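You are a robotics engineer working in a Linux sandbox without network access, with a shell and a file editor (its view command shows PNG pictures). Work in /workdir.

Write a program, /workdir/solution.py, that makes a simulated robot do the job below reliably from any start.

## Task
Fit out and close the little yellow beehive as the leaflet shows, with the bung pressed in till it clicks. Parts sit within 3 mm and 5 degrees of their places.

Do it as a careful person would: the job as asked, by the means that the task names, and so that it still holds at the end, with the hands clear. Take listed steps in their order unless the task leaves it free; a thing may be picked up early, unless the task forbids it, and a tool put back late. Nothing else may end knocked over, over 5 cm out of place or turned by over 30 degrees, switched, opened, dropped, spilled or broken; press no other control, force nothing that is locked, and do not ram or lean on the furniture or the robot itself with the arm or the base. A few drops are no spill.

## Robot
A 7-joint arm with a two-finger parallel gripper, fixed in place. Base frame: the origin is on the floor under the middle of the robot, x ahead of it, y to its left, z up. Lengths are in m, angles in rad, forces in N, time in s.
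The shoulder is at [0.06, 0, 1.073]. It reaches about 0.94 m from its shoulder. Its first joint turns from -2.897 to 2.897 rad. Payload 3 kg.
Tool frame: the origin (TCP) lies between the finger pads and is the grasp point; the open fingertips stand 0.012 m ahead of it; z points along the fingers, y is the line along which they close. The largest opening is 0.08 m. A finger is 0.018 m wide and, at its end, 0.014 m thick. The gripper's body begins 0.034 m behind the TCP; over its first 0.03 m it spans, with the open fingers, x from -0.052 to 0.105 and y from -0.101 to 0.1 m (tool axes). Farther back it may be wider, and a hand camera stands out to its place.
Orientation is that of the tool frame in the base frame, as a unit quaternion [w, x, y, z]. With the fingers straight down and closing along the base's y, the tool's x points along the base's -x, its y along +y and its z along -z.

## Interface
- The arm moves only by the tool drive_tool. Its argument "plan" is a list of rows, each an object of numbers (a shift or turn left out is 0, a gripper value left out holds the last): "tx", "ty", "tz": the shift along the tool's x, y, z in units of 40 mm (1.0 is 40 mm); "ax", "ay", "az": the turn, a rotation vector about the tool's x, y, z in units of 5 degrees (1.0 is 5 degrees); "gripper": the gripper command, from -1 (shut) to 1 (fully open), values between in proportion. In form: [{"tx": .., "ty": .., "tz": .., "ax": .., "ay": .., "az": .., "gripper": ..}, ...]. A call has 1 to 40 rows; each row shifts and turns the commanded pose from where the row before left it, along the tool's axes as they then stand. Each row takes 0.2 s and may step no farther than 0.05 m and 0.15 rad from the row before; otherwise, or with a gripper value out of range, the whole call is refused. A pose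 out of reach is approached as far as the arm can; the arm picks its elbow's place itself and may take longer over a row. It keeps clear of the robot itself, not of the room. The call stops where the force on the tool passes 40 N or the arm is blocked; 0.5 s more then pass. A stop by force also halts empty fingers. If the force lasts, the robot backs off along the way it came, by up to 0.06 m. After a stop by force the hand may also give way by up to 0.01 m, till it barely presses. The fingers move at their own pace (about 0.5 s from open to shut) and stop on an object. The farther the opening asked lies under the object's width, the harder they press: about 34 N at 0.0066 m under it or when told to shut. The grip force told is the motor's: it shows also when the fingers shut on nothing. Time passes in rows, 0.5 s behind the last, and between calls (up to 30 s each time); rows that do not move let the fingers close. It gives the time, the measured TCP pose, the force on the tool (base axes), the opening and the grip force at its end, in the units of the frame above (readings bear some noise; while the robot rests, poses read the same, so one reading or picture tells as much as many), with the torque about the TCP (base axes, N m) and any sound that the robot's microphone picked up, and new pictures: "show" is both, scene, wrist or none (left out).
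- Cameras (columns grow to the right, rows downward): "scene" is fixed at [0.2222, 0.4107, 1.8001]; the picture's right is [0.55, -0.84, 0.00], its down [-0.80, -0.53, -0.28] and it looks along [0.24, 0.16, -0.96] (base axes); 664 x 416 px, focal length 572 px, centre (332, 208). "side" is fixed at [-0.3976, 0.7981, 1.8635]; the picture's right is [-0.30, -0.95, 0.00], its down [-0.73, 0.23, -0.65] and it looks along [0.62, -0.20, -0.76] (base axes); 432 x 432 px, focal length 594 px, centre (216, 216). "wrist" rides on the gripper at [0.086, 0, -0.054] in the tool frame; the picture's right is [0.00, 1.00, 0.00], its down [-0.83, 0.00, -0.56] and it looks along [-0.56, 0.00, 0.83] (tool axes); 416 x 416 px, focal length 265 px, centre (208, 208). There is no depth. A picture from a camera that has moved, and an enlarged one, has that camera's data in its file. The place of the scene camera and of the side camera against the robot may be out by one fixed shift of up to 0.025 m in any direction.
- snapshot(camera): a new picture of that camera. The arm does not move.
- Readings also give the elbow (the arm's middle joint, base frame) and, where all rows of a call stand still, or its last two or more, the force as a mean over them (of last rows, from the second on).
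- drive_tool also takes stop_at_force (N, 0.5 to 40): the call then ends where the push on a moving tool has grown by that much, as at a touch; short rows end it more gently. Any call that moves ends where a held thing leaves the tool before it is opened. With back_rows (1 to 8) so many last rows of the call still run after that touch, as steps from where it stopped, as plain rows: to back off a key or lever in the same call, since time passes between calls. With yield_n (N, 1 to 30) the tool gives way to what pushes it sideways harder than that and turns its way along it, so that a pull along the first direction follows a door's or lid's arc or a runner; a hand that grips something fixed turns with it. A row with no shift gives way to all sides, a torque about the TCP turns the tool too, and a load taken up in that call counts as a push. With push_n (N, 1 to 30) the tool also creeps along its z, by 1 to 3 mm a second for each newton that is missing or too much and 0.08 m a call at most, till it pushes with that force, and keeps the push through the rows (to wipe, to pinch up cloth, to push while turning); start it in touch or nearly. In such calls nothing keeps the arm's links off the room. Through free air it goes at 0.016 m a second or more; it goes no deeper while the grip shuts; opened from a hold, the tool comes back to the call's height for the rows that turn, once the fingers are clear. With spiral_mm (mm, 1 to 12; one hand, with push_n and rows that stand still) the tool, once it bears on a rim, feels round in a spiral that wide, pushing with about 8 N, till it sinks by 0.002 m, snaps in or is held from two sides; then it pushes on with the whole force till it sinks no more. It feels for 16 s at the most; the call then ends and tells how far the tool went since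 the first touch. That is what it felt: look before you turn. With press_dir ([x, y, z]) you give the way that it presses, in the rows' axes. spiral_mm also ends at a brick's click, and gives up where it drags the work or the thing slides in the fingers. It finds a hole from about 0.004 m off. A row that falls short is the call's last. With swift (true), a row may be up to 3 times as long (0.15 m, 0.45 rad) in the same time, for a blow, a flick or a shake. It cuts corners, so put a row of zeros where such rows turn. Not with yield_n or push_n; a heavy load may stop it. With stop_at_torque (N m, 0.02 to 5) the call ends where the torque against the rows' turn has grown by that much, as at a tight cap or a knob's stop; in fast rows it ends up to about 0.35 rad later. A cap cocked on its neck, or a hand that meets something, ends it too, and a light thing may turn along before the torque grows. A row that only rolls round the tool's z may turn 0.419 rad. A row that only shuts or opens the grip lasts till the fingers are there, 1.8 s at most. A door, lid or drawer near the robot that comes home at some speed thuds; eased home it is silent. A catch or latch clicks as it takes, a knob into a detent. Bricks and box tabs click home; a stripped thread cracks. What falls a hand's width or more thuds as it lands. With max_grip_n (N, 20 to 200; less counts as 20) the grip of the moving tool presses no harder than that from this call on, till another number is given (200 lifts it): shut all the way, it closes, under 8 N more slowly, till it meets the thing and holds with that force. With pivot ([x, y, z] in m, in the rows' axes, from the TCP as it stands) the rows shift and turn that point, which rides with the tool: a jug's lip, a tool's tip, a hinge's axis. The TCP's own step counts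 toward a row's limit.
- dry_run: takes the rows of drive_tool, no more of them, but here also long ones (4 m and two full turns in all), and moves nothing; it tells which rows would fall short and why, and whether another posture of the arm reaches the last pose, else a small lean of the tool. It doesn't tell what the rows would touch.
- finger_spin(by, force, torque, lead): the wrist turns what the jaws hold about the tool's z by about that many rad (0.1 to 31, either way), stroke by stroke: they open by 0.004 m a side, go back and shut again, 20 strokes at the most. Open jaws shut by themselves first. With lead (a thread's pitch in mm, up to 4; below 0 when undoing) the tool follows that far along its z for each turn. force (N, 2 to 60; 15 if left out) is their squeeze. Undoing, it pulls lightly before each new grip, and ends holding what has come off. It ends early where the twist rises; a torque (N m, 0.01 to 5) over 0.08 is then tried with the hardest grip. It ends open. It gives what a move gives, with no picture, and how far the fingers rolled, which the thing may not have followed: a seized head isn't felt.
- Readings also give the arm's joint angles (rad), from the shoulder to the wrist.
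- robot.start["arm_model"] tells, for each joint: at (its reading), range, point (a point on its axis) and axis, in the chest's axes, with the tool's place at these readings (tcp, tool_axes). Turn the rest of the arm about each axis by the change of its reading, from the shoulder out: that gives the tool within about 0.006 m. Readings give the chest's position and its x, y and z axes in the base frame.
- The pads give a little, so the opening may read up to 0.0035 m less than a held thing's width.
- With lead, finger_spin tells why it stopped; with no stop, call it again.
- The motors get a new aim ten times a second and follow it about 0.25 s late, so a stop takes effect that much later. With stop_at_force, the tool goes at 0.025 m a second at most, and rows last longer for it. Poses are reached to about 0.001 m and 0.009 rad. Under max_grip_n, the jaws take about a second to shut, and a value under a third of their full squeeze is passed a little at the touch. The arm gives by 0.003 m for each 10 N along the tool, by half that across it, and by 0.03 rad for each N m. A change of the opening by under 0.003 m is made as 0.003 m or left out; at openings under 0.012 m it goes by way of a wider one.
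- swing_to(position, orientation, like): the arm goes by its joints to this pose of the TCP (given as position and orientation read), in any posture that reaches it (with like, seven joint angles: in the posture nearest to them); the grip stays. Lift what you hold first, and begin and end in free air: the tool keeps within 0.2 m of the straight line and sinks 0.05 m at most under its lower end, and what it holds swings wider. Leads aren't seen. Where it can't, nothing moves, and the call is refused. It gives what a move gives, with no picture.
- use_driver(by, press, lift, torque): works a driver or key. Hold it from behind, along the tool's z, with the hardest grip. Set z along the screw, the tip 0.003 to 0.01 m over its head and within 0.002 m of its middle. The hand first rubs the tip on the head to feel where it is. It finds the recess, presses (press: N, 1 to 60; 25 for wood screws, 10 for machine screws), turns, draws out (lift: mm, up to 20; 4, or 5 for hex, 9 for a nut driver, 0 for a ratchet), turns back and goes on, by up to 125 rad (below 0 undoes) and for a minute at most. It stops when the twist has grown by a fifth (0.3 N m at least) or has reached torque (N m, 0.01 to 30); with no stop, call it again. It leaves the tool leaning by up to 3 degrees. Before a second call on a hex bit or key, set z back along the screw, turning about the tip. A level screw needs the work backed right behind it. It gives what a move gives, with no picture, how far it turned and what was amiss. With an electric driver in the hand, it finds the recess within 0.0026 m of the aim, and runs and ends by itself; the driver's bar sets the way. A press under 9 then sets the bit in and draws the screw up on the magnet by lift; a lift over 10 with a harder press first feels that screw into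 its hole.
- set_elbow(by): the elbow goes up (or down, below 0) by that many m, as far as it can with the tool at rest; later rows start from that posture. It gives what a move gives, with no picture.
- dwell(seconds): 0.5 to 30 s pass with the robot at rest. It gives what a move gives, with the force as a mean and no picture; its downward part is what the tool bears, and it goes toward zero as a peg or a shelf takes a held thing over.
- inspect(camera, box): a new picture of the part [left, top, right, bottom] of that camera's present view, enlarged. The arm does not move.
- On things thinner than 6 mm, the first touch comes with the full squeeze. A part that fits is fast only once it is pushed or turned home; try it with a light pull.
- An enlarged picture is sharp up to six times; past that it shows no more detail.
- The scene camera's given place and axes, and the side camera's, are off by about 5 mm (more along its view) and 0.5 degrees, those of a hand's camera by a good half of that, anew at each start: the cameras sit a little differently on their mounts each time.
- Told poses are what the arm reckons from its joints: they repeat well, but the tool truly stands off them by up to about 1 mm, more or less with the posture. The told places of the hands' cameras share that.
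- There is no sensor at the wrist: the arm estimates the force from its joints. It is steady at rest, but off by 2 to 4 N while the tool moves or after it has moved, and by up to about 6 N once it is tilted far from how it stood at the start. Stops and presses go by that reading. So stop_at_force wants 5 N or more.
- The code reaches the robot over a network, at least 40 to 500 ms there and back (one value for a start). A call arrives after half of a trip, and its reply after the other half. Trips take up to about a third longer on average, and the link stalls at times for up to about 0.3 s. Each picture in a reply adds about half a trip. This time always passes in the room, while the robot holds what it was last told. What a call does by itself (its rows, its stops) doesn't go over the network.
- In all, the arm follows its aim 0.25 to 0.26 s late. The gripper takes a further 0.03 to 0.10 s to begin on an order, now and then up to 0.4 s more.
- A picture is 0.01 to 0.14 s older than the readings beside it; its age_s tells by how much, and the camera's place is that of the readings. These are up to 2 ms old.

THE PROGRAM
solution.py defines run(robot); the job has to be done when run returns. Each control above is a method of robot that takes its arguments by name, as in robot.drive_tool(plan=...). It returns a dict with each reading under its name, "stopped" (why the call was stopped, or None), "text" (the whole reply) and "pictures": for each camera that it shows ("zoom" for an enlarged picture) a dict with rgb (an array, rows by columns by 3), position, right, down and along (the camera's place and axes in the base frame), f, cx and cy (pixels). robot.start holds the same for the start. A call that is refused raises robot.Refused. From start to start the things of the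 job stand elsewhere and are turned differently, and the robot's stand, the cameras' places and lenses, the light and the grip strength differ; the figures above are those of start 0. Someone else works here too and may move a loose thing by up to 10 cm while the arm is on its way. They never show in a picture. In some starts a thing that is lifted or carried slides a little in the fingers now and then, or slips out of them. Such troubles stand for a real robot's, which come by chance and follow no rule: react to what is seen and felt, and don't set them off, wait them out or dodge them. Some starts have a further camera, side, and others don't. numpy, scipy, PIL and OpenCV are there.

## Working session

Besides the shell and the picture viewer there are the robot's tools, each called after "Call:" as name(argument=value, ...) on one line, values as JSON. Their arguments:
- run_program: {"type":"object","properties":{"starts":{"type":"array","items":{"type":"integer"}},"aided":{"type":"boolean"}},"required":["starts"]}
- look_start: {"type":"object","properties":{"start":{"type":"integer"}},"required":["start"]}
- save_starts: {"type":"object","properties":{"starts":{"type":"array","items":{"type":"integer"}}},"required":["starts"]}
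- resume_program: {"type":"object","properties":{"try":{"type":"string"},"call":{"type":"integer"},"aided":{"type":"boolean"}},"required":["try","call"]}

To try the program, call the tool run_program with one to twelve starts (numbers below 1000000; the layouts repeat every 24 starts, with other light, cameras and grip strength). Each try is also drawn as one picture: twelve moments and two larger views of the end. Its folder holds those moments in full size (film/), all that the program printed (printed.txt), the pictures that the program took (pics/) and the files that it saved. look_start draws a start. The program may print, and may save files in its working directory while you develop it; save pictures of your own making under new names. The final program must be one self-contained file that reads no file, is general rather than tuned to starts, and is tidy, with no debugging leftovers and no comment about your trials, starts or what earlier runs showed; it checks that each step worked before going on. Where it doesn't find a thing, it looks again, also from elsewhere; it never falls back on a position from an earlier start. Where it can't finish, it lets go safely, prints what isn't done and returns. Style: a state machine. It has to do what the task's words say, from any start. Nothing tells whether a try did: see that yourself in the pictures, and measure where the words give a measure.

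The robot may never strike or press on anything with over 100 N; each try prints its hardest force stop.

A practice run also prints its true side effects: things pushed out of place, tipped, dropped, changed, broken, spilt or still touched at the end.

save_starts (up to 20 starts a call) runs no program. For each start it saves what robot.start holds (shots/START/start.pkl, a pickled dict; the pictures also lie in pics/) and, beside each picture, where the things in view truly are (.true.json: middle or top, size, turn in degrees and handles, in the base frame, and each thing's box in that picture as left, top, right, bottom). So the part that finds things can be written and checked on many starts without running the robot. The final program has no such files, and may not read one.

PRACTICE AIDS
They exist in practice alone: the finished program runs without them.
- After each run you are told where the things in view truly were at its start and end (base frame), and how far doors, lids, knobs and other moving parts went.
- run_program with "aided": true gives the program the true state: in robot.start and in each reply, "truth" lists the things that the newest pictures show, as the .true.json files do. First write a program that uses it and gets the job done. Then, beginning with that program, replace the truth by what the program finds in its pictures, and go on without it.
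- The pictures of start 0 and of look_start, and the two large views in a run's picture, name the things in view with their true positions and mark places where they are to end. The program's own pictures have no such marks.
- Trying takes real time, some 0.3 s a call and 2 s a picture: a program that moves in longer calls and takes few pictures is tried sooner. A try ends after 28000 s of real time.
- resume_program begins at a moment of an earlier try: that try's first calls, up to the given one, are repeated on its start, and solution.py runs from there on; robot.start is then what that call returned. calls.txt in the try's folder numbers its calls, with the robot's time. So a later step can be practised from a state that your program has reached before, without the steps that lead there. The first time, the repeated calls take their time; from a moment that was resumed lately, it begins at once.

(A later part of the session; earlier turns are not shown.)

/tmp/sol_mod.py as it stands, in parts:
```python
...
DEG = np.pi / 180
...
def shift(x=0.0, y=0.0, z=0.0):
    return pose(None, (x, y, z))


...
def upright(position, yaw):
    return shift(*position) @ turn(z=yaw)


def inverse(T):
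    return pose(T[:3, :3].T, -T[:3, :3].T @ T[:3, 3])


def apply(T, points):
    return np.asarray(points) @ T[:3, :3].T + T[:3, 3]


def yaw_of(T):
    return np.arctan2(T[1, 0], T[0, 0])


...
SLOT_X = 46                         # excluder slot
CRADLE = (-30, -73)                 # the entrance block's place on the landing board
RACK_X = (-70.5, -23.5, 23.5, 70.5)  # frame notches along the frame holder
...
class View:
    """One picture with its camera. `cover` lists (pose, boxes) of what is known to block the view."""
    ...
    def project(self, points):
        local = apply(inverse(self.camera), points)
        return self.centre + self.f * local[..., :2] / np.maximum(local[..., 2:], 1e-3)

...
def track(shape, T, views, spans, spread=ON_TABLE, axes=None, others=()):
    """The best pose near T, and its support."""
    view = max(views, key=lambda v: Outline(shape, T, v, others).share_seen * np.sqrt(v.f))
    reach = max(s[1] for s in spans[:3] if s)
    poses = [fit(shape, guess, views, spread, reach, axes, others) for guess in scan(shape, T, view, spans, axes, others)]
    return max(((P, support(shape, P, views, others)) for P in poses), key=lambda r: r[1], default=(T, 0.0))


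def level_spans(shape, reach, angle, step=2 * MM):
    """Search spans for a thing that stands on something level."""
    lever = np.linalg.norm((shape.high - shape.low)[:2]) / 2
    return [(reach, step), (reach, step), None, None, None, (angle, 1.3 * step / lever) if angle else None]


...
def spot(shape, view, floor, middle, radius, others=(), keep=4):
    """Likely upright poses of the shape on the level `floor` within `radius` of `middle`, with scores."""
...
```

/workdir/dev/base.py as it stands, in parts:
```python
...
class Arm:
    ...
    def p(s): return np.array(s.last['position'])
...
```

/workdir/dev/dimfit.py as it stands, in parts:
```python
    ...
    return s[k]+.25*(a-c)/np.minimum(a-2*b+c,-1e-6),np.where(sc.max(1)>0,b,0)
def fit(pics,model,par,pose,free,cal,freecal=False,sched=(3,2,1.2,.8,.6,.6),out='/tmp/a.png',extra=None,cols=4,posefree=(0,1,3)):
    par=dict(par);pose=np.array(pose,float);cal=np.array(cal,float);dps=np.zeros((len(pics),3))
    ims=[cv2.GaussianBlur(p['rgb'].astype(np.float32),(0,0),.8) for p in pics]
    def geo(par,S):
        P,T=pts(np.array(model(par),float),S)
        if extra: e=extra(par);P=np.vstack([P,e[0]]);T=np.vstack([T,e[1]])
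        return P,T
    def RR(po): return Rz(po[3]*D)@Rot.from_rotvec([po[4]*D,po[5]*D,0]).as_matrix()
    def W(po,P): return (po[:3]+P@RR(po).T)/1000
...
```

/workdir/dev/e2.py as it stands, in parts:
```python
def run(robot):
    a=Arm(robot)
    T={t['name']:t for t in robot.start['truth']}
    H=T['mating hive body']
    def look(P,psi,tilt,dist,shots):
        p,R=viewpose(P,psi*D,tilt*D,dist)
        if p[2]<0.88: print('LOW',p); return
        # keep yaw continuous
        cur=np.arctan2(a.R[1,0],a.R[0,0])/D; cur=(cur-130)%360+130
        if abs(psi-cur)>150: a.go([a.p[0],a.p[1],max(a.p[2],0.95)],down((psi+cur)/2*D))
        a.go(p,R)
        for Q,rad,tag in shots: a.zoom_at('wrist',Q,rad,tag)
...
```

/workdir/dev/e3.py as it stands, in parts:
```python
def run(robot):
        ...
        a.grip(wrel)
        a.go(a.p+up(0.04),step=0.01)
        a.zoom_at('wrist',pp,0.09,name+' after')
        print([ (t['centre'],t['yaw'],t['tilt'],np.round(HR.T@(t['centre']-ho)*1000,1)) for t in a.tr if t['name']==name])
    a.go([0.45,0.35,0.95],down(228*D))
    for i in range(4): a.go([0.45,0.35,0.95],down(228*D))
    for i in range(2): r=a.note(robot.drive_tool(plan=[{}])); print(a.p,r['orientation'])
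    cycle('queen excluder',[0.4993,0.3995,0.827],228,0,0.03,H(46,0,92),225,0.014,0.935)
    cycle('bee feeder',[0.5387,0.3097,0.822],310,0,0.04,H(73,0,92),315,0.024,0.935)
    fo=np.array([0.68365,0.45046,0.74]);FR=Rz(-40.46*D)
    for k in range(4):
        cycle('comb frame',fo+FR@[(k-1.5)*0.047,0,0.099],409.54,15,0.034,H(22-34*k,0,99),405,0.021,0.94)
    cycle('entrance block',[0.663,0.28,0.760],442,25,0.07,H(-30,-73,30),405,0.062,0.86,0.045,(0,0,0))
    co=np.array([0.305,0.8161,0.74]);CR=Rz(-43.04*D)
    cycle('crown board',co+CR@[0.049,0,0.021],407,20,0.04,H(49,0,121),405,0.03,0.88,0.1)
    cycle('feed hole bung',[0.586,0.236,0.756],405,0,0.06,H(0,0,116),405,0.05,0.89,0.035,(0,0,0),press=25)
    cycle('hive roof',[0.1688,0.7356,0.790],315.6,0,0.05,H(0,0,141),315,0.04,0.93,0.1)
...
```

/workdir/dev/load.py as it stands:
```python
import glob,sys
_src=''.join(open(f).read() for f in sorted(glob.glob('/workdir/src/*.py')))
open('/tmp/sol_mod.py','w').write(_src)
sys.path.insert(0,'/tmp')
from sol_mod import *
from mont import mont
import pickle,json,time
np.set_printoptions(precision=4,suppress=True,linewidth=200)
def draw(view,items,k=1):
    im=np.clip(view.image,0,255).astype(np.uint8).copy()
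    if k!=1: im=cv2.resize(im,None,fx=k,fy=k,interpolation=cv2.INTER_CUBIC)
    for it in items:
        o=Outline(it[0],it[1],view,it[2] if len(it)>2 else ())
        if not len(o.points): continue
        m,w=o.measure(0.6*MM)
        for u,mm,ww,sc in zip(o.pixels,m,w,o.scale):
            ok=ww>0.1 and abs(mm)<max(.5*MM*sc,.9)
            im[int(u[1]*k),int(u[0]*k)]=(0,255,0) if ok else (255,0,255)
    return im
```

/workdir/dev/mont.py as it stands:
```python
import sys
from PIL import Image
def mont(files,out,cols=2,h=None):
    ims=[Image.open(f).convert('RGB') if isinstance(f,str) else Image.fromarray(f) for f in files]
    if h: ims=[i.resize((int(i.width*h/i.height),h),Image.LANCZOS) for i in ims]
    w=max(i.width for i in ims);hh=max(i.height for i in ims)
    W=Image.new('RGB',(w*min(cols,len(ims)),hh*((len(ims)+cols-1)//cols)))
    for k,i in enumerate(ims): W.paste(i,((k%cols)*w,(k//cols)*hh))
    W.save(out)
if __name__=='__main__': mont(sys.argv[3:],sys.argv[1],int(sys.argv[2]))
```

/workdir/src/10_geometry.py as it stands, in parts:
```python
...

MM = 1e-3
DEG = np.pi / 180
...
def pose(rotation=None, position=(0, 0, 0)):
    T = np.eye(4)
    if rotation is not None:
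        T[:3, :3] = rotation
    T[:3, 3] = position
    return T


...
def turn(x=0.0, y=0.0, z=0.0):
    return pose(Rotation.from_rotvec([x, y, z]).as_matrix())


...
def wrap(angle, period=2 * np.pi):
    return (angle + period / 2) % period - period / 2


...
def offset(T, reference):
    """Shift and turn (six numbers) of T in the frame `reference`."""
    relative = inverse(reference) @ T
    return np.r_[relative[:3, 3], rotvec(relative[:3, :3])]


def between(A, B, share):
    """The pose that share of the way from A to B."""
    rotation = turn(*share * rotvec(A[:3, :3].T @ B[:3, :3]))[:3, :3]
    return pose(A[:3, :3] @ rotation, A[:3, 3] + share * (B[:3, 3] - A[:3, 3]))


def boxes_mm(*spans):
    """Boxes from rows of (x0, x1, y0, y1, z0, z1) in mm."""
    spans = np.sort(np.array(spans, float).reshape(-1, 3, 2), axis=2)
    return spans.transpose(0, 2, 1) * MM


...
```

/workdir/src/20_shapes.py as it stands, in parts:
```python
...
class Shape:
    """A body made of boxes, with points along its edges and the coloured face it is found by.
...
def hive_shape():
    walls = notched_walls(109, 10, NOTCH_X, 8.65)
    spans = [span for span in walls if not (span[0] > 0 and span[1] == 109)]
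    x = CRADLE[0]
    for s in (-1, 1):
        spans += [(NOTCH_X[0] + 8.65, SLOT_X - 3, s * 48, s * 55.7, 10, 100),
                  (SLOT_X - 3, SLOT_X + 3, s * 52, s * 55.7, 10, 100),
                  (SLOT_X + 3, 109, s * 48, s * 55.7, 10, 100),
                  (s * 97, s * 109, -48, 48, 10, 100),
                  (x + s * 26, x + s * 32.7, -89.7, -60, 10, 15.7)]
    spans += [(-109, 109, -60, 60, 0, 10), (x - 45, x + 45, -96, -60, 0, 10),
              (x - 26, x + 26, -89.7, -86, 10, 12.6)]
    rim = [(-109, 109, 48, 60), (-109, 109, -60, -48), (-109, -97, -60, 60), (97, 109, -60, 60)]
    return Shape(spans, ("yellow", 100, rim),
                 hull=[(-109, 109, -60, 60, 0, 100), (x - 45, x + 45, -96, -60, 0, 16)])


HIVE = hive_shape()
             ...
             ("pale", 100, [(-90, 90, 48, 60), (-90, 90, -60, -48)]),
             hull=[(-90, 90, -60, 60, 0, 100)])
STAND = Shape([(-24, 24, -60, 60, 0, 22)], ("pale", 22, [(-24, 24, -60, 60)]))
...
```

```bash
cd /workdir/dev; cat > truths.py <<'E'
import glob,json,numpy as np
def layout(n):
    th={}
    for k in (0,24,48):
        for f in glob.glob(f'/workdir/shots/{n%24+k}/pics/*.true.json'):
            for t in json.load(open(f))['things']:
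                key=t['name'] if t['name'] not in('comb frame',) else (t['name'],round(t['centre'][0],2),round(t['centre'][1],2))
                th.setdefault(key,t)
    return list(th.values())
E
cat > v.py <<'E'
from load import *
from truths import layout
import matplotlib; matplotlib.use('Agg')
E
python - <<'E'
import sys; sys.path.insert(0,'.')
from load import *
from truths import layout
ims=[]
for n in range(12):
    L=layout(n); im=np.full((400,400,3),255,np.uint8)
    h=[t for t in L if t['name']=='mating hive body']
    if not h: print(n,'no hive'); ims.append(im); continue
    h=h[0]; H=upright(h['centre'],h['yaw']*DEG)@shift(y=0.018)
    P=lambda p:(int(230+p[0]*260),int(200-p[1]*260))
    for t in L:
        T=inverse(H)@upright(t['centre'],t['yaw']*DEG); a,b=t['size'][0]/2,t['size'][1]/2
        c=apply(T,[[a,b,0],[-a,b,0],[-a,-b,0],[a,-b,0]])
        col={'entrance block':(255,0,0),'bee feeder':(0,0,255),'mating hive body':(200,160,0)}.get(t['name'],(0,0,0))
        cv2.polylines(im,[np.array([P(p) for p in c])],True,col,1,cv2.LINE_AA)
        if t['name'] in('beehive leaflet','gauze panel','grooved post'): print(n,t['name'],T[:3,3],yaw_of(T)/DEG,t['size'])
    s=apply(inverse(H),[0.06,0,0]); cv2.circle(im,P(s),4,(0,150,0),-1); cv2.circle(im,P(s),int(.8*260),(0,150,0),1)
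    cv2.putText(im,str(n),(5,20),0,.7,(0,0,0)); cv2.rectangle(im,(0,0),(399,399),(128,128,128)); ims.append(im)
mont(ims,'/tmp/a.png',4)
E
```

```text
1 beehive leaflet [-0.0007  0.2387  0.083 ] 2.4444795064968655e-15 [0.42, 0.193, 0.265]
4 beehive leaflet [-0.     0.238  0.083] 2.4444795064968655e-15 [0.42, 0.193, 0.265]
7 beehive leaflet [-0.0007  0.2387  0.083 ] 5.81353709964777e-16 [0.42, 0.193, 0.265]
9 no hive
10 beehive leaflet [0.0488 0.2344 0.083 ] 1.0000000000000189 [0.42, 0.193, 0.265]
11 no hive
```

View /tmp/a.png

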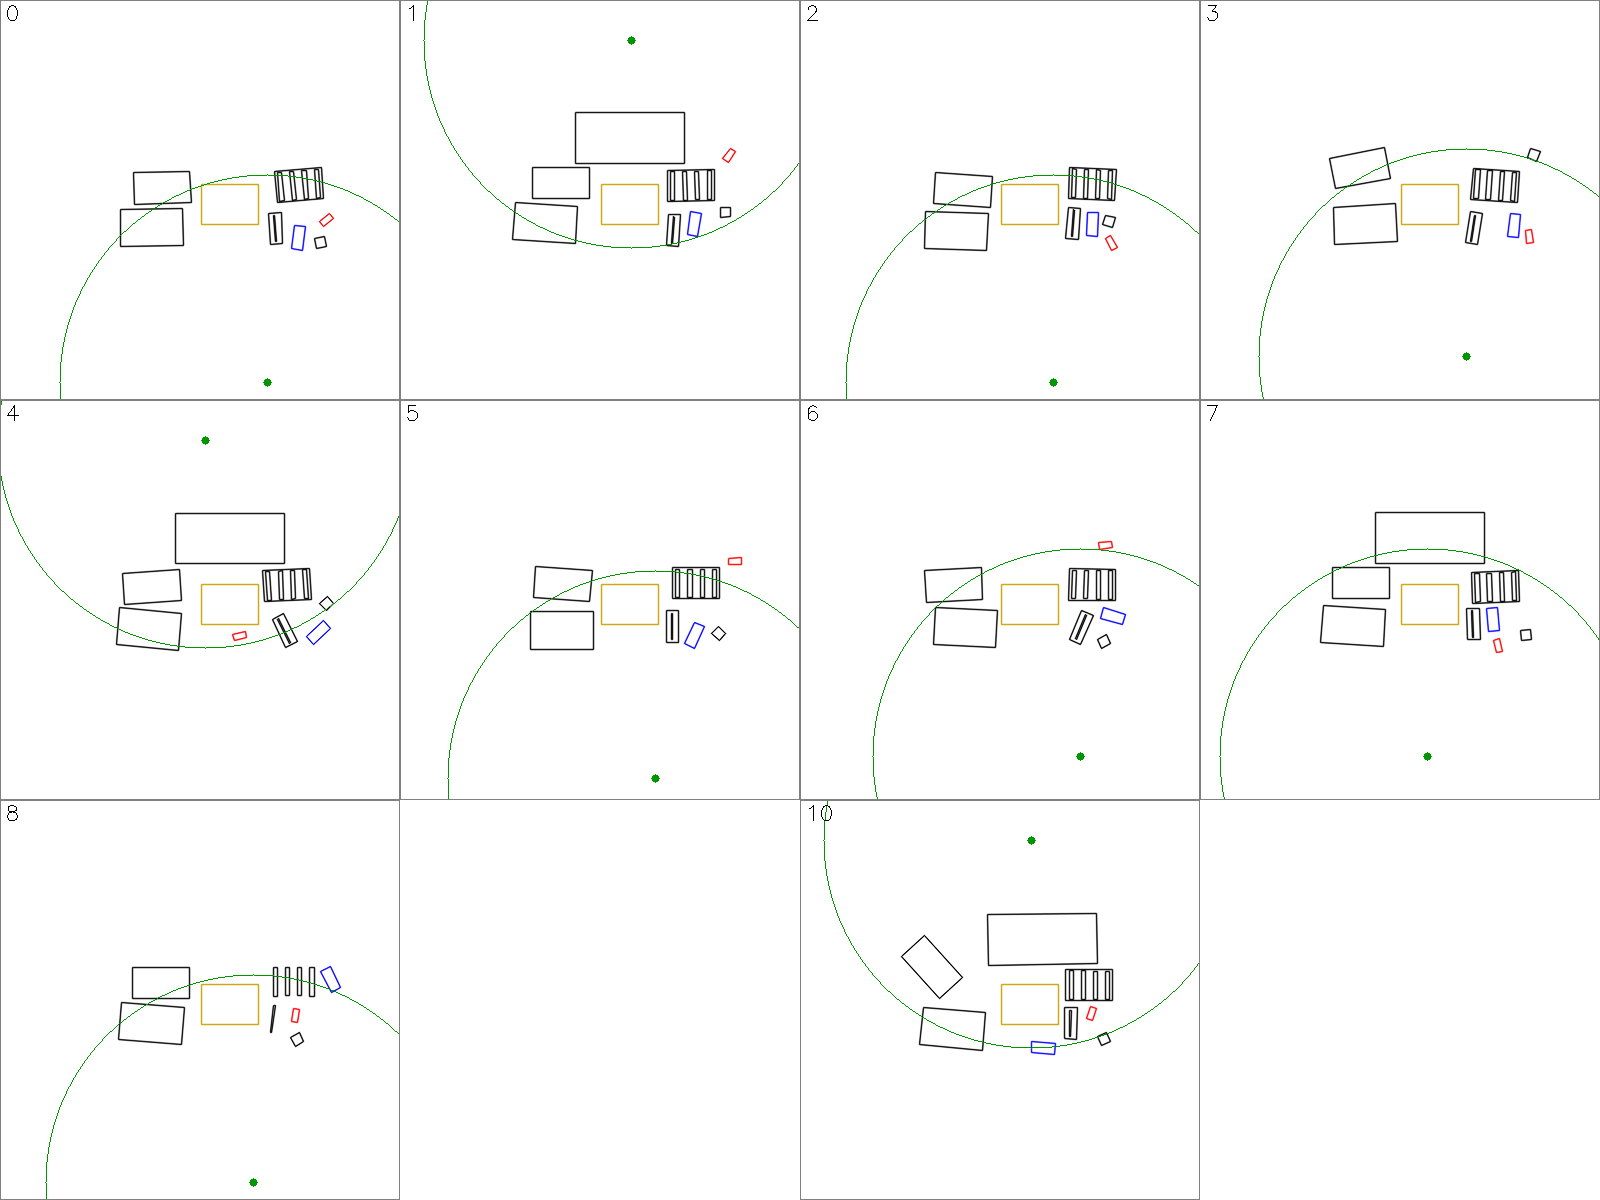

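```bash
cd /workdir/dev; ls ../runs/002_start0 ../runs/003_start0; python - <<'E'
import sys; sys.path.insert(0,'.')
from load import *
for r in ('002','003'):
  try:
    L=pickle.load(open(f'/workdir/runs/{r}_start0/log.pkl','rb'))
    print(r,[(i,p['tag'],p['cam'],round(p['f'])) for i,p in enumerate(L)])
  except Exception as e: print(e)
E
cat e2.py | head -40
```

```text
../runs/002_start0:
calls.txt
film
film.png
pics
printed.txt
solution.py

../runs/003_start0:
calls.txt
film
film.png
log.pkl
pics
printed.txt
solution.py
[Errno 2] No such file or directory: '/workdir/runs/002_start0/log.pkl'
003 [(0, 'hand', 'side', 1710), (1, 'hand', 'side', 1709), (2, 'hand', 'scene', 1272), (3, 'hand', 'scene', 1235), (4, '', 'scene', 572), (5, 'hand', 'scene', 1236)]
def run(robot):
    a=Arm(robot)
    T={t['name']:t for t in robot.start['truth']}
    H=T['mating hive body']
    def look(P,psi,tilt,dist,shots):
        p,R=viewpose(P,psi*D,tilt*D,dist)
        if p[2]<0.88: print('LOW',p); return
        # keep yaw continuous
        cur=np.arctan2(a.R[1,0],a.R[0,0])/D; cur=(cur-130)%360+130
        if abs(psi-cur)>150: a.go([a.p[0],a.p[1],max(a.p[2],0.95)],down((psi+cur)/2*D))
        a.go(p,R)
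        for Q,rad,tag in shots: a.zoom_at('wrist',Q,rad,tag)
    hc=loc(H,[0,0.018,0.05])
    slotf=loc(H,[0.047,-0.036,0.05]); slotb=loc(H,[0.047,0.072,0.05]); land=loc(H,[-0.02,-0.06,-0.04])
    look(hc,225,15,0.25,[(hc,0.13,'hive'),(slotb,0.05,'hive'),(slotf,0.05,'hive')])
    look(land,225,-10,0.3,[(hc,0.13,'hive'),(land,0.06,'hive')])
    look(land,315,10,0.3,[(hc,0.13,'hive'),(land,0.06,'hive'),(slotb,0.05,'hive')])
    look(hc,405,15,0.25,[(hc,0.13,'hive'),(slotb,0.05,'hive'),(slotf,0.05,'hive')])
    c=T['crown board']['centre']
    look(c,425,30,0.27,[(c,0.13,'crown'),(c,0.05,'crown')])
    c=T['hive roof']['centre']
    look(c,425,20,0.27,[(c,0.14,'roof'),(c,0.07,'roof')])
    look(c,315,0,0.3,[(c,0.14,'roof')])
    c=T['crown board']['centre']
    look(c,315,0,0.3,[(c,0.13,'crown')])
    c=T['queen excluder']['centre']
    look(c,318,-10,0.28,[(c,0.08,'excl')])
    c=T['bee feeder']['centre']
    look(c,310,-10,0.28,[(c,0.07,'feeder'),(T['feed hole bung']['centre'],0.035,'bung'),(T['entrance block']['centre'],0.035,'block')])
    look(c,230,10,0.23,[(c,0.07,'feeder'),(T['queen excluder']['centre'],0.08,'excl')])
    c=T['entrance block']['centre']
    look(c,262,-25,0.3,[(c,0.035,'block'),(T['feed hole bung']['centre'],0.035,'bung')])
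    c=T['frame holder']['centre']
    look(c,320,-10,0.3,[(c,0.12,'frames'),(loc(T['frame holder'],[0.07,0,0.02]),0.07,'frames')])
    look(c,410,20,0.27,[(c,0.12,'frames')])
    a.save()
```

```bash
cd /workdir/dev; python - <<'E'
import sys; sys.path.insert(0,'.')
from load import *
L=pickle.load(open('/workdir/runs/003_start0/log.pkl','rb'))
mont([L[i]['rgb'] for i in (0,1,2,3,5)],'/tmp/a.png',3,400)
E
```

```text
(no output)
```

View /tmp/a.png

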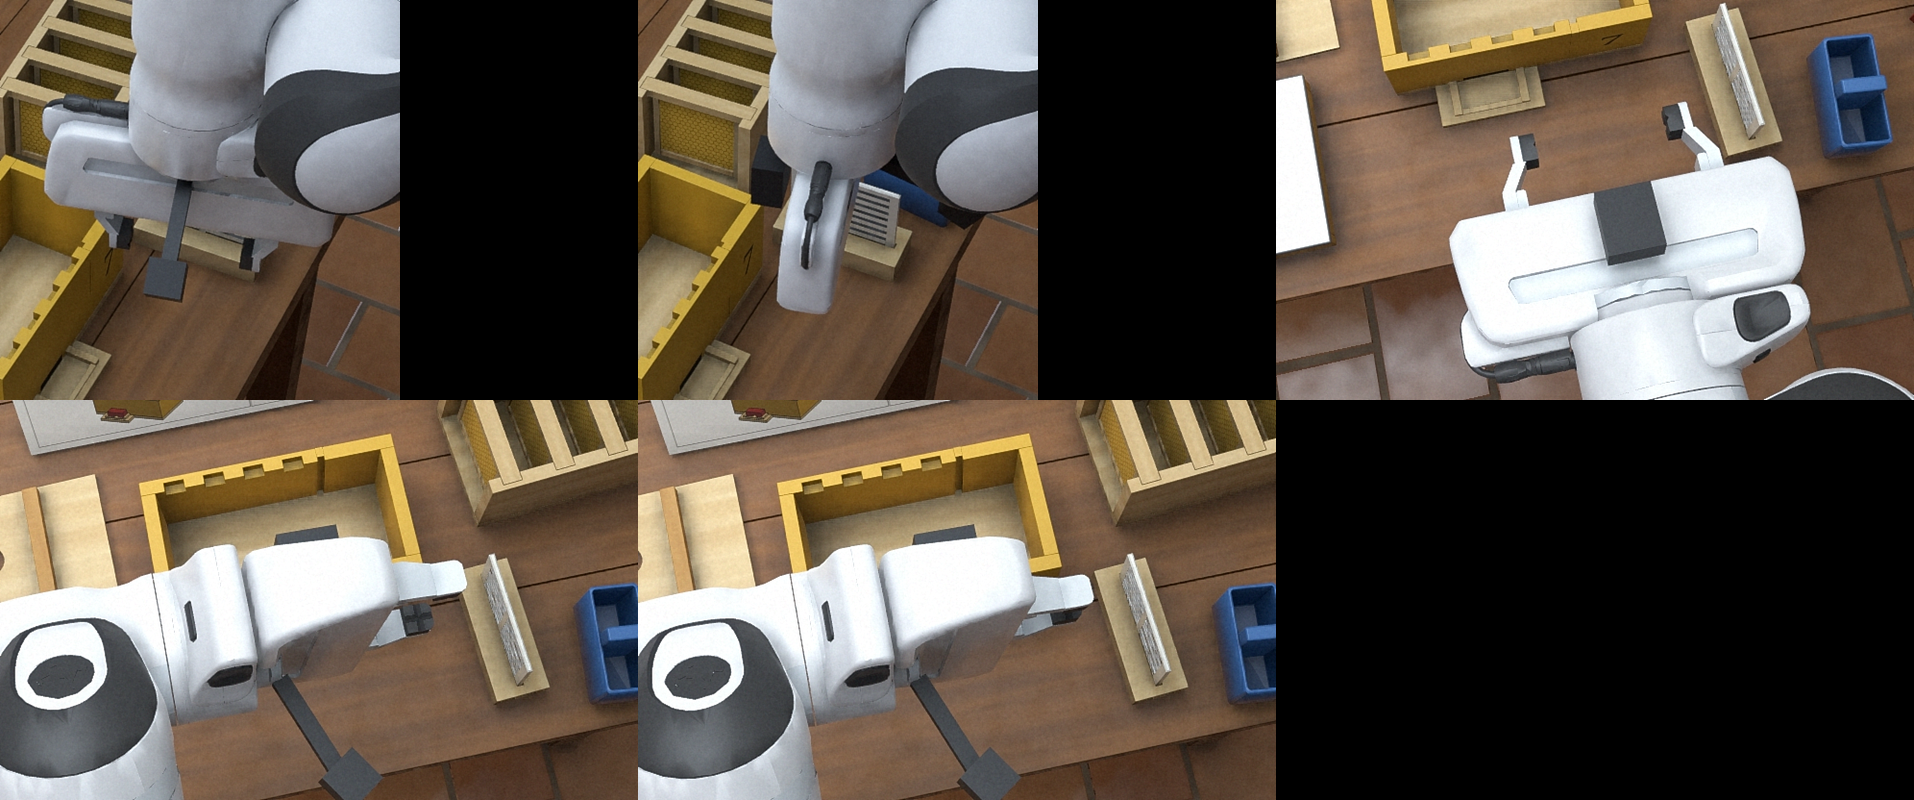

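```bash
cd /workdir; cut -c1-230 runs/007_start0/printed.txt | head -60
```

```text
go [0.3  0.45 0.9 ] err mm [ 0.5  1.  -0.4] rot deg [ 0.0455 -0.157  -0.2716] F [-0.8, 1.2, 0.5] w 0.08 stop None q [0.925, 0.127, 0.15, 2.473, -0.187, 0.379, -2.686] t 8.0
[0.1232, 0.104, 1.376]
clock: 9.0 | position: [0.3005, 0.4509, 0.9001] | orientation: [-0.034, 0.922, 0.378, 0.081] | force: [-1.1, 0.7, 0.8] | ft_torque: [-0.1, -0.1, -0.12] | width: 0.08 | gripper_force: 0.1 | joint angles: [0.925, 0.127, 0.15, 2.473,
y+.2 [ 1.  -0.5  0.2] [0.01 0.08 0.42] [-1.1, 0.7, 0.9] None
y+.2 [0.5 0.3 0.4] [0.01 0.08 0.42] [-1.4, 1.9, 0.8] None
y+.2 [0.6 0.  0.4] [0.01 0.08 0.42] [-1.4, 1.9, 0.8] None
y+.2 [ 0.6 -0.2  0.4] [0.01 0.08 0.42] [-1.4, 1.9, 0.8] None
y+.2 [ 0.6 -0.4  0.4] [0.01 0.08 0.42] [-1.5, 1.8, 0.7] None
y+.2 [ 0.6 -0.6  0.4] [0.01 0.08 0.42] [-1.4, 1.9, 0.7] None
y+.2 [0.3 0.2 0.1] [0.01 0.08 0.42] [-1.3, 2.3, 0.5] None
y+.2 [ 0.3 -0.   0.1] [0.01 0.08 0.42] [-1.3, 2.3, 0.4] None
y-.2 [0.2 0.1 0.1] [0.01 0.08 0.42] [-1.2, 2.4, 0.4] None
y-.2 [0.2 0.3 0.1] [0.01 0.08 0.42] [-1.2, 2.3, 0.4] None
y-.2 [ 0.6 -0.6  0.1] [0.01 0.08 0.42] [-1.7, 2.3, 0.6] None
y-.2 [ 0.6 -0.3  0.1] [0.01 0.08 0.42] [-1.7, 2.3, 0.4] None
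y-.2 [ 0.6 -0.1  0.1] [0.01 0.08 0.42] [-1.7, 2.4, 0.5] None
y-.2 [0.7 0.  0.1] [0.01 0.08 0.42] [-1.7, 2.3, 0.5] None
dn3 [ 1.  -0.  -0.3] [0.01 0.08 0.42] [-1.6, 2.0, 1.4] None
dn3 [ 0.6 -0.   0.1] [0.01 0.08 0.42] [-1.6, 0.8, 0.8] None
dn3 [ 0.5  0.2 -0.2] [0.   0.08 0.52] [-0.8, 1.5, 0.9] None
dn3 [ 0.5 -0.1  0.2] [0.01 0.08 0.42] [0.4, 1.3, 0.2] None
dn3 [ 0.6 -0.2 -0.5] [0.01 0.08 0.42] [-0.2, 1.0, -0.6] None
dn3 [ 0.4 -0.1  0.1] [0.01 0.08 0.42] [0.1, 2.1, 0.3] None
dn20 [ 1.  -0.3  0.1] [0.01 0.08 0.42] [-1.1, 0.7, 0.6] None
dn20 [ 1.3 -0.3  0.1] [0.01 0.08 0.42] [-0.1, 0.7, 1.3] None
dn20 [1.4 0.  0.4] [0.01 0.08 0.42] [-0.7, 1.7, -0.3] None
rest [1.4 0.  0.2] [0.01 0.08 0.42] [-0.7, 1.8, -0.2] None
rest [1.4 0.  0.2] [0.01 0.08 0.42] [-0.7, 1.7, -0.2] None
rest [1.4 0.  0.2] [0.01 0.08 0.42] [-0.7, 1.7, -0.2] None
up20 [0.2 0.1 0.2] [ 0.05 -0.03  0.42] [-1.0, -0.6, -0.9] None
up20 [ 0.5 -0.5  0.3] [0.01 0.08 0.42] [-2.0, 0.1, 1.1] None
up20 [1.1 0.3 0.3] [0.   0.08 0.52] [-0.7, -0.1, -0.3] None
dn20slow [ 1.4 -0.1  0.3] [0.01 0.08 0.42] [-1.6, 1.9, -0.8] None
dn20slow [2.3 0.4 1.1] [0.01 0.08 0.42] [-2.1, 0.1, 1.3] None
dn20slow [ 2.  -0.5  1.4] [0.01 0.08 0.42] [-0.9, 0.5, 0.6] None
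grip 0 0.0 23.4 [-0.9, 0.5, 0.7] None [0.3015 0.4517 0.8212]
go [0.33 0.45 0.78] err mm [0.2 0.1 0.8] rot deg [-0.0658  0.0333  0.0961] F [0.1, 1.4, -0.8] w 0.0 stop None q [0.988, 0.476, 0.007, 2.375, -0.307, 0.126, -2.634] t 51.4
stopped in row 1: the force on the tool changed by as much as was asked; the commanded pose now lies on the row's line, as far along as the tool got [0.3308 0.45   0.7537] [-9.6, -12.6, 28.1]
rest [ 0.1 -0.1  0. ] [-0.01 -0.07 -0.1 ] [-4.0, 0.1, 0.0] None
rest [ 0.1 -0.1  0. ] [-0.01 -0.07 -0.1 ] [-3.8, 0.3, -0.1] None
up10 [ 0.1 -0.2  0.6] [-0.05  0.04 -0.1 ] [-1.0, 0.7, 0.1] None
stopped in row 7: the force on the tool changed by as much as was asked; the commanded pose now lies on the row's line, as far along as the tool got [0.3303 0.45   0.7535] [-0.7, -0.3, -1.6]
up10 [0.1 0.1 0.6] [-0.05  0.04 -0.1 ] [-0.9, 1.7, 0.3] None
stopped in row 24: the force on the tool changed by as much as was asked; the commanded pose now lies on the row's line, as far along as the tool got [0.3305 0.4499 0.7535] [-0.4, 1.9, 0.6]
press3 [ 0.5 -0.1 -3. ] [-0.05  0.04 -0.1 ] [-1.4, 0.0, 7.3] None
press3 [ 1.  -0.1 -5.9] [-0.05  0.04 -0.1 ] [-2.7, -2.4, 15.0] None
up20 [0.4 0.1 0.4] [-0.01 -0.07 -0.1 ] [-1.3, 2.3, 0.5] None
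```

```bash
cd /workdir; cat > src/00_header.py <<'E'
"""Fit out and close the little yellow beehive."""

import itertools
from dataclasses import dataclass

import cv2
import numpy as np
from scipy import fft, ndimage
from scipy.optimize import least_squares
from scipy.spatial.transform import Rotation

E
python - <<'E'
import re
p='/workdir/src/10_geometry.py'; s=open(p).read()
s=s[s.index('MM = 1e-3'):]
open(p,'w').write(s)
p='/workdir/src/20_shapes.py'; s=open(p).read()
s=s.replace('''    return Shape(spans, ("yellow", 100, rim),
                 hull=[(-109, 109, -60, 60, 0, 100), (x - 45, x + 45, -96, -60, 0, 16)])''','''    return Shape(spans, ("yellow", 100, rim),
                 hull=[(*wall, 0, 100) for wall in rim] + [(x - 45, x + 45, -96, -60, 0, 15.7)])''')
s=s.replace('''hull=[(-90, 90, -60, 60, 0, 100)])''','''hull=[(-90, 90, 48, 60, 0, 100), (-90, 90, -60, -48, 0, 100)])''')
s=s.rstrip('\n')+'''
LEAFLET = Shape([(-210, 210, 0, 1, 0, 297)], step=6.0)
LEAFLET_LEAN = turn(x=-27 * DEG)


'''
open(p,'w').write(s)
E
cat > src/40_arm.py <<'E'
# ----------------------------------------------------------------------------
# The arm: what it can reach, how it moves and how it takes pictures
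# ----------------------------------------------------------------------------

HAND = boxes_mm((-30, 30, -102, 102, -130, -34), (-52, -30, -21, 21, -85, -40), (30, 80, -7, 7, -112, -66),
                (75, 112, -14, 14, -85, -45), (-60, 60, -60, 60, -290, -130))
FINGER_TIP, FINGER_HALF_WIDTH, WIDE_OPEN = 12 * MM, 9 * MM, 80 * MM
ROW_KEYS = ("tx", "ty", "tz", "ax", "ay", "az")
ROW_UNITS = np.array([40 * MM] * 3 + [5 * DEG] * 3)
TOUCH = 6.5     # N: a push that counts as contact


def fingers(opening):
    half = opening / 2 / MM
    return boxes_mm(*[span for s in (-1, 1) for span in ((-9, 9, s * half, s * (half + 14), -10, 12),
                                                         (-11, 11, s * half, s * (half + 27), -34, -10))])


def hand_pose(position, heading, tilt):
    """Fingers down, the camera on the side `heading`, the fingertips swung that way by `tilt`."""
    return upright(position, heading) @ turn(x=np.pi) @ turn(y=tilt)


def raised(T, by):
    return shift(z=by) @ T


def unit(vector):
    return vector / np.linalg.norm(vector)


def eased(count):
    """Shares of a way for so many rows, slow at both ends."""
    return 0.5 - 0.5 * np.cos(np.pi * np.arange(1, count + 1) / count)


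class Reach:
    """The arm's geometry with the elbow held high."""

    def __init__(self, start):
        model = start["arm_model"]
        points = np.array(model["point"])
        self.shoulder = start["chest position"] + points[1] @ start["chest axes"]
        self.upper_arm, self.forearm = (np.linalg.norm(points[a] - points[b]) for a, b in ((3, 1), (4, 3)))
        self.wrist_back = (model["tcp"] - points[5]) @ model["axis"][6]
        self.wrist_side = np.linalg.norm(np.cross(model["tcp"] - points[5], model["axis"][6]))
        self.spin_range = model["range"][6]

    def posture(self, T):
        """Wrist, elbow and the last joint's angle for a pose of the tool."""
        flange, elbow = apply(T, (0, 0, -self.wrist_back)), self.shoulder
        for _ in range(3):
            inward = unit((elbow - flange) @ T[:3, :2])
            wrist = flange + self.wrist_side * T[:3, :2] @ inward
            span = np.linalg.norm(wrist - self.shoulder)
            along = (wrist - self.shoulder) / span
            out = (span ** 2 + self.upper_arm ** 2 - self.forearm ** 2) / (2 * span)
            up = np.sqrt(max(self.upper_arm ** 2 - out ** 2, 0)) * unit([0, 0, 1] - along[2] * along)
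            elbow = self.shoulder + out * along + up
        middle = np.mean(self.spin_range)
        return wrist, elbow, middle + wrap(-np.arctan2(inward[1], inward[0]) - middle)

    def spare(self, T):
        """How much farther the arm could stretch (m) and its last joint turn (rad) at this pose."""
        wrist, _, spin = self.posture(T)
        stretch = self.upper_arm + self.forearm - 12 * MM - np.linalg.norm(wrist - self.shoulder)
        return stretch, min(spin - self.spin_range[0], self.spin_range[1] - spin)

    def bearing(self, point):
        return np.arctan2(*(point - self.shoulder)[1::-1])

    def drawn_in(self, T, margin=5 * MM):
        """The pose, shifted level toward the robot as far as it has to be for the arm to get there."""
        inward = unit((self.shoulder - T[:3, 3]) * [1, 1, 0])
        for _ in range(3):
            T = shift(*inward * max(margin - self.spare(T)[0], 0)) @ T
        return T

    def crossing(self, A, B):
        """Poses from A to B, turning the way round that the last joint allows."""
        wanted = self.bearing(B[:3, 3]) - self.bearing(A[:3, 3]) - (self.posture(B)[2] - self.posture(A)[2])
        yaw = wanted + wrap(yaw_of(B) - yaw_of(A) - wanted)
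        unturned = pose((turn(z=-yaw) @ B)[:3, :3], B[:3, 3])
        way = offset(unturned, A)
        count = np.linalg.norm(way[:3]) / 0.025 + (abs(yaw) + np.linalg.norm(way[3:])) / 0.09
        poses = []
        for share in eased(int(count) + 2):
            T = between(A, unturned, share)
            poses.append(self.drawn_in(pose((turn(z=share * yaw) @ T)[:3, :3], T[:3, 3]), 0))
        return poses


class Slipped(Exception):
    """The held part has left the fingers."""


class Arm:
    """The robot with its last readings. `aim` is the commanded pose, `tool` the measured one."""

    def __init__(self, robot):
        self.robot = robot
        self.reach = Reach(robot.start)
        self.load = None        # the width of what the fingers hold
        self.heard = ""
        self.note(robot.start)
        self.aim = self.tool
        self.lens = View(robot.start["pictures"]["wrist"])
        self.lens_place = inverse(self.tool) @ self.lens.told
        self.mount = np.eye(4)  # how the hand camera truly sits against its told place

    def note(self, reply):
        w, x, y, z = reply["orientation"]
        self.tool = pose(Rotation.from_quat([x, y, z, w]).as_matrix(), reply["position"])
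        self.width, self.elbow = reply["width"], np.array(reply["elbow"])
        self.force = np.array(reply["force"])
        self.heard += reply["text"]
        if self.load and self.width < 0.5 * self.load:
            self.load = None
            self.aim = self.tool
            raise Slipped

    def drive(self, poses, **options):
        """Run through the poses, one row each; False if the move was cut short."""
        for first in range(0, len(poses), 40):
            chunk = poses[first:first + 40]
            rows = [dict(zip(ROW_KEYS, map(float, offset(B, A) / ROW_UNITS)))
                    for A, B in zip([self.aim] + chunk, chunk)]
            reply = self.robot.drive_tool(plan=rows, **options)
            self.note(reply)
            if reply["stopped"]:
                nearest = min(chunk, key=lambda T: np.linalg.norm(offset(T, self.tool) / ROW_UNITS))
                self.aim = pose(nearest[:3, :3], self.tool[:3, 3])
                return False
            self.aim = chunk[-1]
        return True

    def move(self, target, step=0.02, **options):
        way = offset(target, self.aim)
        count = int(np.linalg.norm(way[:3]) / step + np.linalg.norm(way[3:]) / 0.08) + 1
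        return self.drive([between(self.aim, target, share) for share in eased(count)], **options)

    def feel(self, way, step=2 * MM, force=TOUCH):
        """Shift in short rows until something is touched; False if something was."""
        count = int(np.linalg.norm(way) / step) + 1
        return self.drive([shift(*way * k / count) @ self.aim for k in range(1, count + 1)], stop_at_force=force)

    def settle(self, target, tolerance=0.3 * MM, tries=6):
        """Correct the aim until the measured pose is the target, in spite of the joints' friction."""
        for _ in range(tries):
            miss = offset(target, self.tool)
            level = (target[:3, 3] - self.tool[:3, 3]) * [1, 1, 0.3]
            if np.linalg.norm(level) < tolerance and np.linalg.norm(miss[3:]) * 0.08 < tolerance:
                break
            self.move(self.aim @ shift(*0.8 * miss[:3]) @ turn(*0.8 * miss[3:]))

    def raise_elbow(self):
        if self.elbow[2] < self.reach.posture(self.tool)[1][2] - 0.025:
            self.note(self.robot.set_elbow(by=0.3))

    def open(self, opening):
        self.load = None
        self.note(self.robot.drive_tool(plan=[{"gripper": float(2 * opening / WIDE_OPEN - 1)}]))

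    def camera_at(self, tool):
        return tool @ self.lens_place @ self.mount

    def look(self, points=None):
        """A view through the hand camera, enlarged to these points if any are given."""
        cover = [(self.tool, fingers(self.width) + [[-1.5 * MM], [1.5 * MM]] * np.array([1, 0, 1]))]
        if points is not None:
            self.lens.camera = self.camera_at(self.tool)
            pixels = np.clip(self.lens.project(points), 0, self.lens.size)
            side = np.clip(np.ptp(pixels, axis=0).max(), self.lens.size[0] / 5, self.lens.size[0])
            corner = np.clip((pixels.min(0) + pixels.max(0) - side) / 2, 0, self.lens.size - side)
            if side < 0.95 * self.lens.size[0]:
                reply = self.robot.inspect(camera="wrist", box=[float(v) for v in (*corner, *corner + side)])
                return View(reply["pictures"]["zoom"], self.mount, cover)
        return View(self.robot.snapshot(camera="wrist")["pictures"]["wrist"], self.mount, cover)

    def view_pose(self, point, heading, tilt, distance):
        """The tool's pose that has the point at this distance, in the picture's middle above the fingers."""
        T = hand_pose((0, 0, 0), heading, tilt)
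        ahead = apply(self.camera_at(T), distance * unit(np.array([0, -0.2, 1])))
        return self.reach.drawn_in(shift(*point - ahead) @ T)


E
cat > dev/hook.py <<'E'


import pickle as _pickle, time as _time, traceback as _tb
np.set_printoptions(precision=4, suppress=True, linewidth=200)
_run = run
TRUTH = []
class _Rec:
    def __init__(s, robot):
        s._r = robot; s.start = robot.start; s.Refused = robot.Refused; s.log = [('start', {}, robot.start)]
        TRUTH[:] = robot.start.get('truth') or []
    def __getattr__(s, name):
        def call(**kw):
            r = getattr(s._r, name)(**kw); s.log.append((name, kw, r))
            if r.get('truth'): TRUTH[:] = r['truth']
            if r.get('stopped'): print('   [%d] %s' % (len(s.log) - 1, r['stopped'][:110]), r.get('position'), r.get('force'))
            if r.get('sound') or r.get('sounds'): print('   [%d] sound' % (len(s.log) - 1), r.get('sound') or r.get('sounds'))
            return r
        return call
def run(robot):
    global REC
    REC = _Rec(robot)
    try: _run(REC)
    finally:
        if not getattr(robot, 'replay', 0): _pickle.dump(REC.log, open('rec.pkl', 'wb'))
E
cat > dev/build.sh <<'E'
#!/bin/bash
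# build.sh [extra files] : dev build with recorder;  build.sh final : clean build
cd /workdir
if [ "$1" = final ]; then cat src/*.py > solution.py; else cat src/*.py "$@" dev/hook.py > solution.py; fi
python -m py_compile solution.py && rm -rf __pycache__ && wc -l solution.py
E
chmod +x dev/build.sh
cat > dev/e5.py <<'E'
FREE = np.array([30 * MM, 30 * MM, 30 * MM, 1 * DEG, 1 * DEG, 5 * DEG])
def find_hive(view, floors, middle, radius):
    guesses = [g for floor in floors for g in spot(HIVE, view, floor, middle, radius, keep=1)]
    if not guesses: return None, 0
    T, score = max(guesses, key=lambda g: g[1])
    r = [track(HIVE, T @ turn(z=flip), [view], level_spans(HIVE, 12 * MM, 6 * DEG), FREE) for flip in (0, np.pi)]
    print('hive', score, T[2,3], [(x[0][:3,3], round(x[1],2)) for x in r])
    return max(r, key=lambda r: r[1])
def corners(shape, T, margin):
    return apply(T, list(itertools.product(*zip(shape.low - margin, shape.high + margin))))
def run(robot):
    a = Arm(robot)
    H, s = find_hive(View(robot.start['pictures']['scene']), np.arange(0.6, 0.91, 0.05), a.reach.shoulder, 0.95)
    def go(T):
        ok = a.drive(a.reach.crossing(a.aim, T)); e0 = a.elbow[2]; a.raise_elbow()
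        print('go', ok, offset(a.tool, T)[:3] / MM, 'spare', np.array(a.reach.spare(T)), 'q7', round(a.reach.posture(T)[2], 2), REC.log[-1][2]['joint angles'], 'elbow', e0, a.elbow[2], round(a.reach.posture(T)[1][2], 3), 'z', round(T[2,3],3))
    a.move(a.reach.drawn_in(raised(a.aim, max(H[2,3] + 0.36 - a.aim[2,3], 0))))
    top = apply(H, (0, 0, 0.1)); out = a.reach.bearing(top)
    go(a.view_pose(top, out + np.pi, 0, 0.31))
    H, s = find_hive(a.look(), H[2,3] + np.arange(-0.04, 0.041, 0.02), top, 0.12)
    top = apply(H, (0, 0, 0.1))
    for rel, tilt in ((-100, 0), (0, -10), (90, 10), (180, 35)):
        go(a.view_pose(top, out + np.pi + rel * DEG, tilt * DEG, 0.29))
        a.look(corners(HIVE, H, 0.012))
    for x in (0, 0.28, -0.29):
        p = apply(H, (x, 0, 0))
        go(a.view_pose(p, a.reach.bearing(p), 22 * DEG, 0.43)); a.look()
    robot.snapshot(camera='scene')
E
dev/build.sh dev/e5.py
```

```text
679 solution.py
```

Call:
run_program(starts=[0,4])

```text
start 0: the program ran to its end; ended at 52 s after 18 calls; force stops 0; side effects: none; picture: runs/008_start0/film.png
truly, at the start (base frame, m): comb frame middle [0.63, 0.496, 0.797], turned -40.0 degrees; comb frame middle [0.666, 0.465, 0.797], turned -40.0 degrees; comb frame middle [0.702, 0.435, 0.797], turned -40.0 degrees; comb frame middle [0.738, 0.404, 0.797], turned -40.0 degrees; queen excluder middle [0.501, 0.398, 0.789], turned -42.0 degrees; bee feeder middle [0.539, 0.309, 0.784], turned -51.0 degrees; entrance block middle [0.663, 0.28, 0.751], turned 172.0 degrees; crown board middle [0.305, 0.816, 0.75], turned -43.0 degrees; hive roof middle [0.169, 0.736, 0.768], turned -44.0 degrees; feed hole bung middle [0.586, 0.236, 0.749], turned -123.0 degrees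; excluder holder middle [0.503, 0.396, 0.751], turned -42.0 degrees; mating hive body middle [0.443, 0.585, 0.79], turned -45.0 degrees; frame holder middle [0.684, 0.45, 0.79], turned -40.0 degrees
truly, at the end (base frame, m): comb frame middle [0.63, 0.496, 0.797], turned -40.0 degrees; comb frame middle [0.666, 0.465, 0.797], turned -40.0 degrees; comb frame middle [0.702, 0.435, 0.797], turned -40.0 degrees; comb frame middle [0.738, 0.404, 0.797], turned -40.0 degrees; queen excluder middle [0.501, 0.398, 0.789], turned -42.0 degrees; bee feeder middle [0.539, 0.309, 0.784], turned -51.0 degrees; entrance block middle [0.663, 0.28, 0.751], turned 172.0 degrees; crown board middle [0.305, 0.816, 0.75], turned -43.0 degrees; hive roof middle [0.169, 0.736, 0.768], turned -44.0 degrees; feed hole bung middle [0.586, 0.236, 0.749], turned -123.0 degrees; mating hive body middle [0.443, 0.585, 0.79], turned -45.0 degrees; grooved post middle [0.111, 1.049, 0.81], turned 45.0 degrees
hive 0.8093104362487793 0.7500000000000001 [(array([0.4539, 0.5748, 0.7524]), 0.7), (array([0.4538, 0.5743, 0.7526]), 0.95)]
go True [-0.4481 -0.1864 -0.2435] spare [0.092  2.0775] q7 -0.0 [0.82, 0.356, 0.178, 1.559, -0.065, 1.232, 0.037] elbow 1.3409 1.3409 1.341 z 1.084
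hive 0.7114236354827881 0.7325967800957786 [(array([0.4569, 0.5999, 0.7381]), 0.75), (array([0.4564, 0.5995, 0.738 ]), 0.94)]
go True [ 0.8403  0.0073 -0.3954] spare [0.0461 0.2814] q7 1.8 [1.075, 0.586, -0.075, 1.279, 0.042, 1.276, 1.775] elbow 1.2899 1.2899 1.291 z 1.051
go True [-0.0786  0.2699 -0.6643] spare [0.1503 2.0577] q7 0.02 [0.834, 0.267, 0.166, 1.841, -0.063, 0.867, 0.056] elbow 1.3558 1.3558 1.357 z 1.043
go True [ 0.37   -0.011  -0.4225] spare [0.0482 2.1726] q7 -1.48 [0.81, 0.599, 0.335, 1.292, -0.37, 1.314, -1.351] elbow 1.29 1.29 1.292 z 1.052
go True [ 0.0832  0.5024 -0.4083] spare [0.2752 0.553 ] q7 -3.09 [0.426, 0.108, 0.531, 2.318, -0.316, 0.133, -2.871] elbow 1.3802 1.3802 1.38 z 1.026
go True [0.1846 0.1202 0.2775] spare [0.1742 0.507 ] q7 -3.14 [0.412, 0.201, 0.602, 1.944, -0.183, 0.651, -3.016] elbow 1.369 1.369 1.371 z 1.084
go True [ 0.4453 -0.1449 -0.7091] spare [0.1756 0.507 ] q7 -3.14 [0.182, 0.178, 0.433, 1.95, -0.129, 0.649, -3.058] elbow 1.371 1.371 1.372 z 1.084
go True [ 0.147   0.2391 -0.2629] spare [0.0706 0.5068] q7 -3.14 [0.855, 0.6, 0.637, 1.419, -0.452, 0.867, -2.908] elbow 1.2958 1.2958 1.309 z 1.084

start 4: the program ran to its end; ended at 51 s after 18 calls; force stops 0; side effects: none; picture: runs/008_start4/film.png
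truly, at the start (base frame, m): comb frame middle [0.284, 0.565, 0.797], turned 138.0 degrees; comb frame middle [0.249, 0.597, 0.797], turned 138.0 degrees; comb frame middle [0.214, 0.628, 0.797], turned 138.0 degrees; comb frame middle [0.179, 0.66, 0.797], turned 138.0 degrees; queen excluder middle [0.364, 0.73, 0.789], turned 161.0 degrees; bee feeder middle [0.275, 0.828, 0.784], turned -92.0 degrees; entrance block middle [0.499, 0.623, 0.751], turned 148.0 degrees; crown board middle [0.603, 0.25, 0.75], turned 139.0 degrees; hive roof middle [0.727, 0.357, 0.768], turned 130.0 degrees; feed hole bung middle [0.173, 0.771, 0.749], turned -93.0 degrees; beehive leaflet middle [0.259, 0.33, 0.873], turned 135.0 degrees; frame holder middle [0.232, 0.613, 0.79], turned 138.0 degrees; mating hive body middle [0.44, 0.511, 0.79], turned 135.0 degrees
truly, at the end (base frame, m): comb frame middle [0.284, 0.565, 0.797], turned 138.0 degrees; comb frame middle [0.249, 0.597, 0.797], turned 138.0 degrees; comb frame middle [0.214, 0.628, 0.797], turned 138.0 degrees; comb frame middle [0.179, 0.66, 0.797], turned 138.0 degrees; queen excluder middle [0.364, 0.73, 0.789], turned 161.0 degrees; bee feeder middle [0.275, 0.828, 0.784], turned -92.0 degrees; entrance block middle [0.499, 0.623, 0.751], turned 148.0 degrees; crown board middle [0.603, 0.25, 0.75], turned 139.0 degrees; hive roof middle [0.727, 0.357, 0.768], turned 130.0 degrees; feed hole bung middle [0.173, 0.771, 0.749], turned -93.0 degrees; grooved post middle [0.773, 0.048, 0.81], turned -135.0 degrees; mating hive body middle [0.44, 0.511, 0.79], turned 135.0 degrees; beehive leaflet middle [0.259, 0.33, 0.873], turned 135.0 degrees; grooved post middle [0.814, 0.007, 0.81], turned -135.0 degrees
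hive 0.591020941734314 0.7500000000000001 [(array([0.4323, 0.488 , 0.7526]), 0.86), (array([0.432 , 0.4879, 0.7525]), 0.74)]
go True [-0.2442 -0.5121  0.0253] spare [0.1694 2.0776] q7 -0.0 [1.168, 0.094, -0.258, 1.922, 0.028, 1.133, -0.019] elbow 1.38 1.38 1.38 z 1.083
hive 0.644531786441803 0.7325802170079048 [(array([0.4277, 0.499 , 0.7408]), 1.0), (array([0.4255, 0.5037, 0.7301]), 0.39)]
go True [-0.1972 -0.4134 -0.6892] spare [0.1386 0.2731] q7 1.8 [1.325, 0.264, -0.382, 1.789, 0.112, 1.112, 1.731] elbow 1.3581 1.3581 1.359 z 1.053
go True [-0.8104 -0.1607 -0.7145] spare [0.2444 2.0566] q7 0.02 [1.208, -0.026, -0.269, 2.217, -0.014, 0.777, 0.026] elbow 1.391 1.391 1.391 z 1.045
go True [ 0.8123 -0.3228 -0.3535] spare [0.1406 2.2062] q7 -1.44 [1.222, 0.248, -0.244, 1.796, -0.129, 1.121, -1.449] elbow 1.36 1.36 1.36 z 1.055
go True [ 0.7249  0.5125 -0.8648] spare [0.3696 0.5588] q7 -3.09 [1.346, -0.192, -0.482, 2.621, -0.487, 0.094, -2.745] elbow 1.3971 1.3971 1.399 z 1.03
go True [ 0.89   -0.0972 -0.826 ] spare [0.2636 0.507 ] q7 -3.14 [1.532, -0.138, -0.586, 2.283, -0.141, 0.593, -3.037] elbow 1.3949 1.3949 1.396 z 1.088
go True [ 1.1292  0.2868 -0.2233] spare [0.1735 0.5068] q7 -3.14 [1.663, 0.176, -0.346, 1.934, 0.086, 0.665, -3.192] elbow 1.37 1.37 1.371 z 1.088
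go True [ 0.8925  0.3889 -1.0063] spare [0.2404 0.5069] q7 -3.14 [1.285, -0.065, -0.805, 2.204, -0.079, 0.597, -3.089] elbow 1.392 1.392 1.392 z 1.088
```

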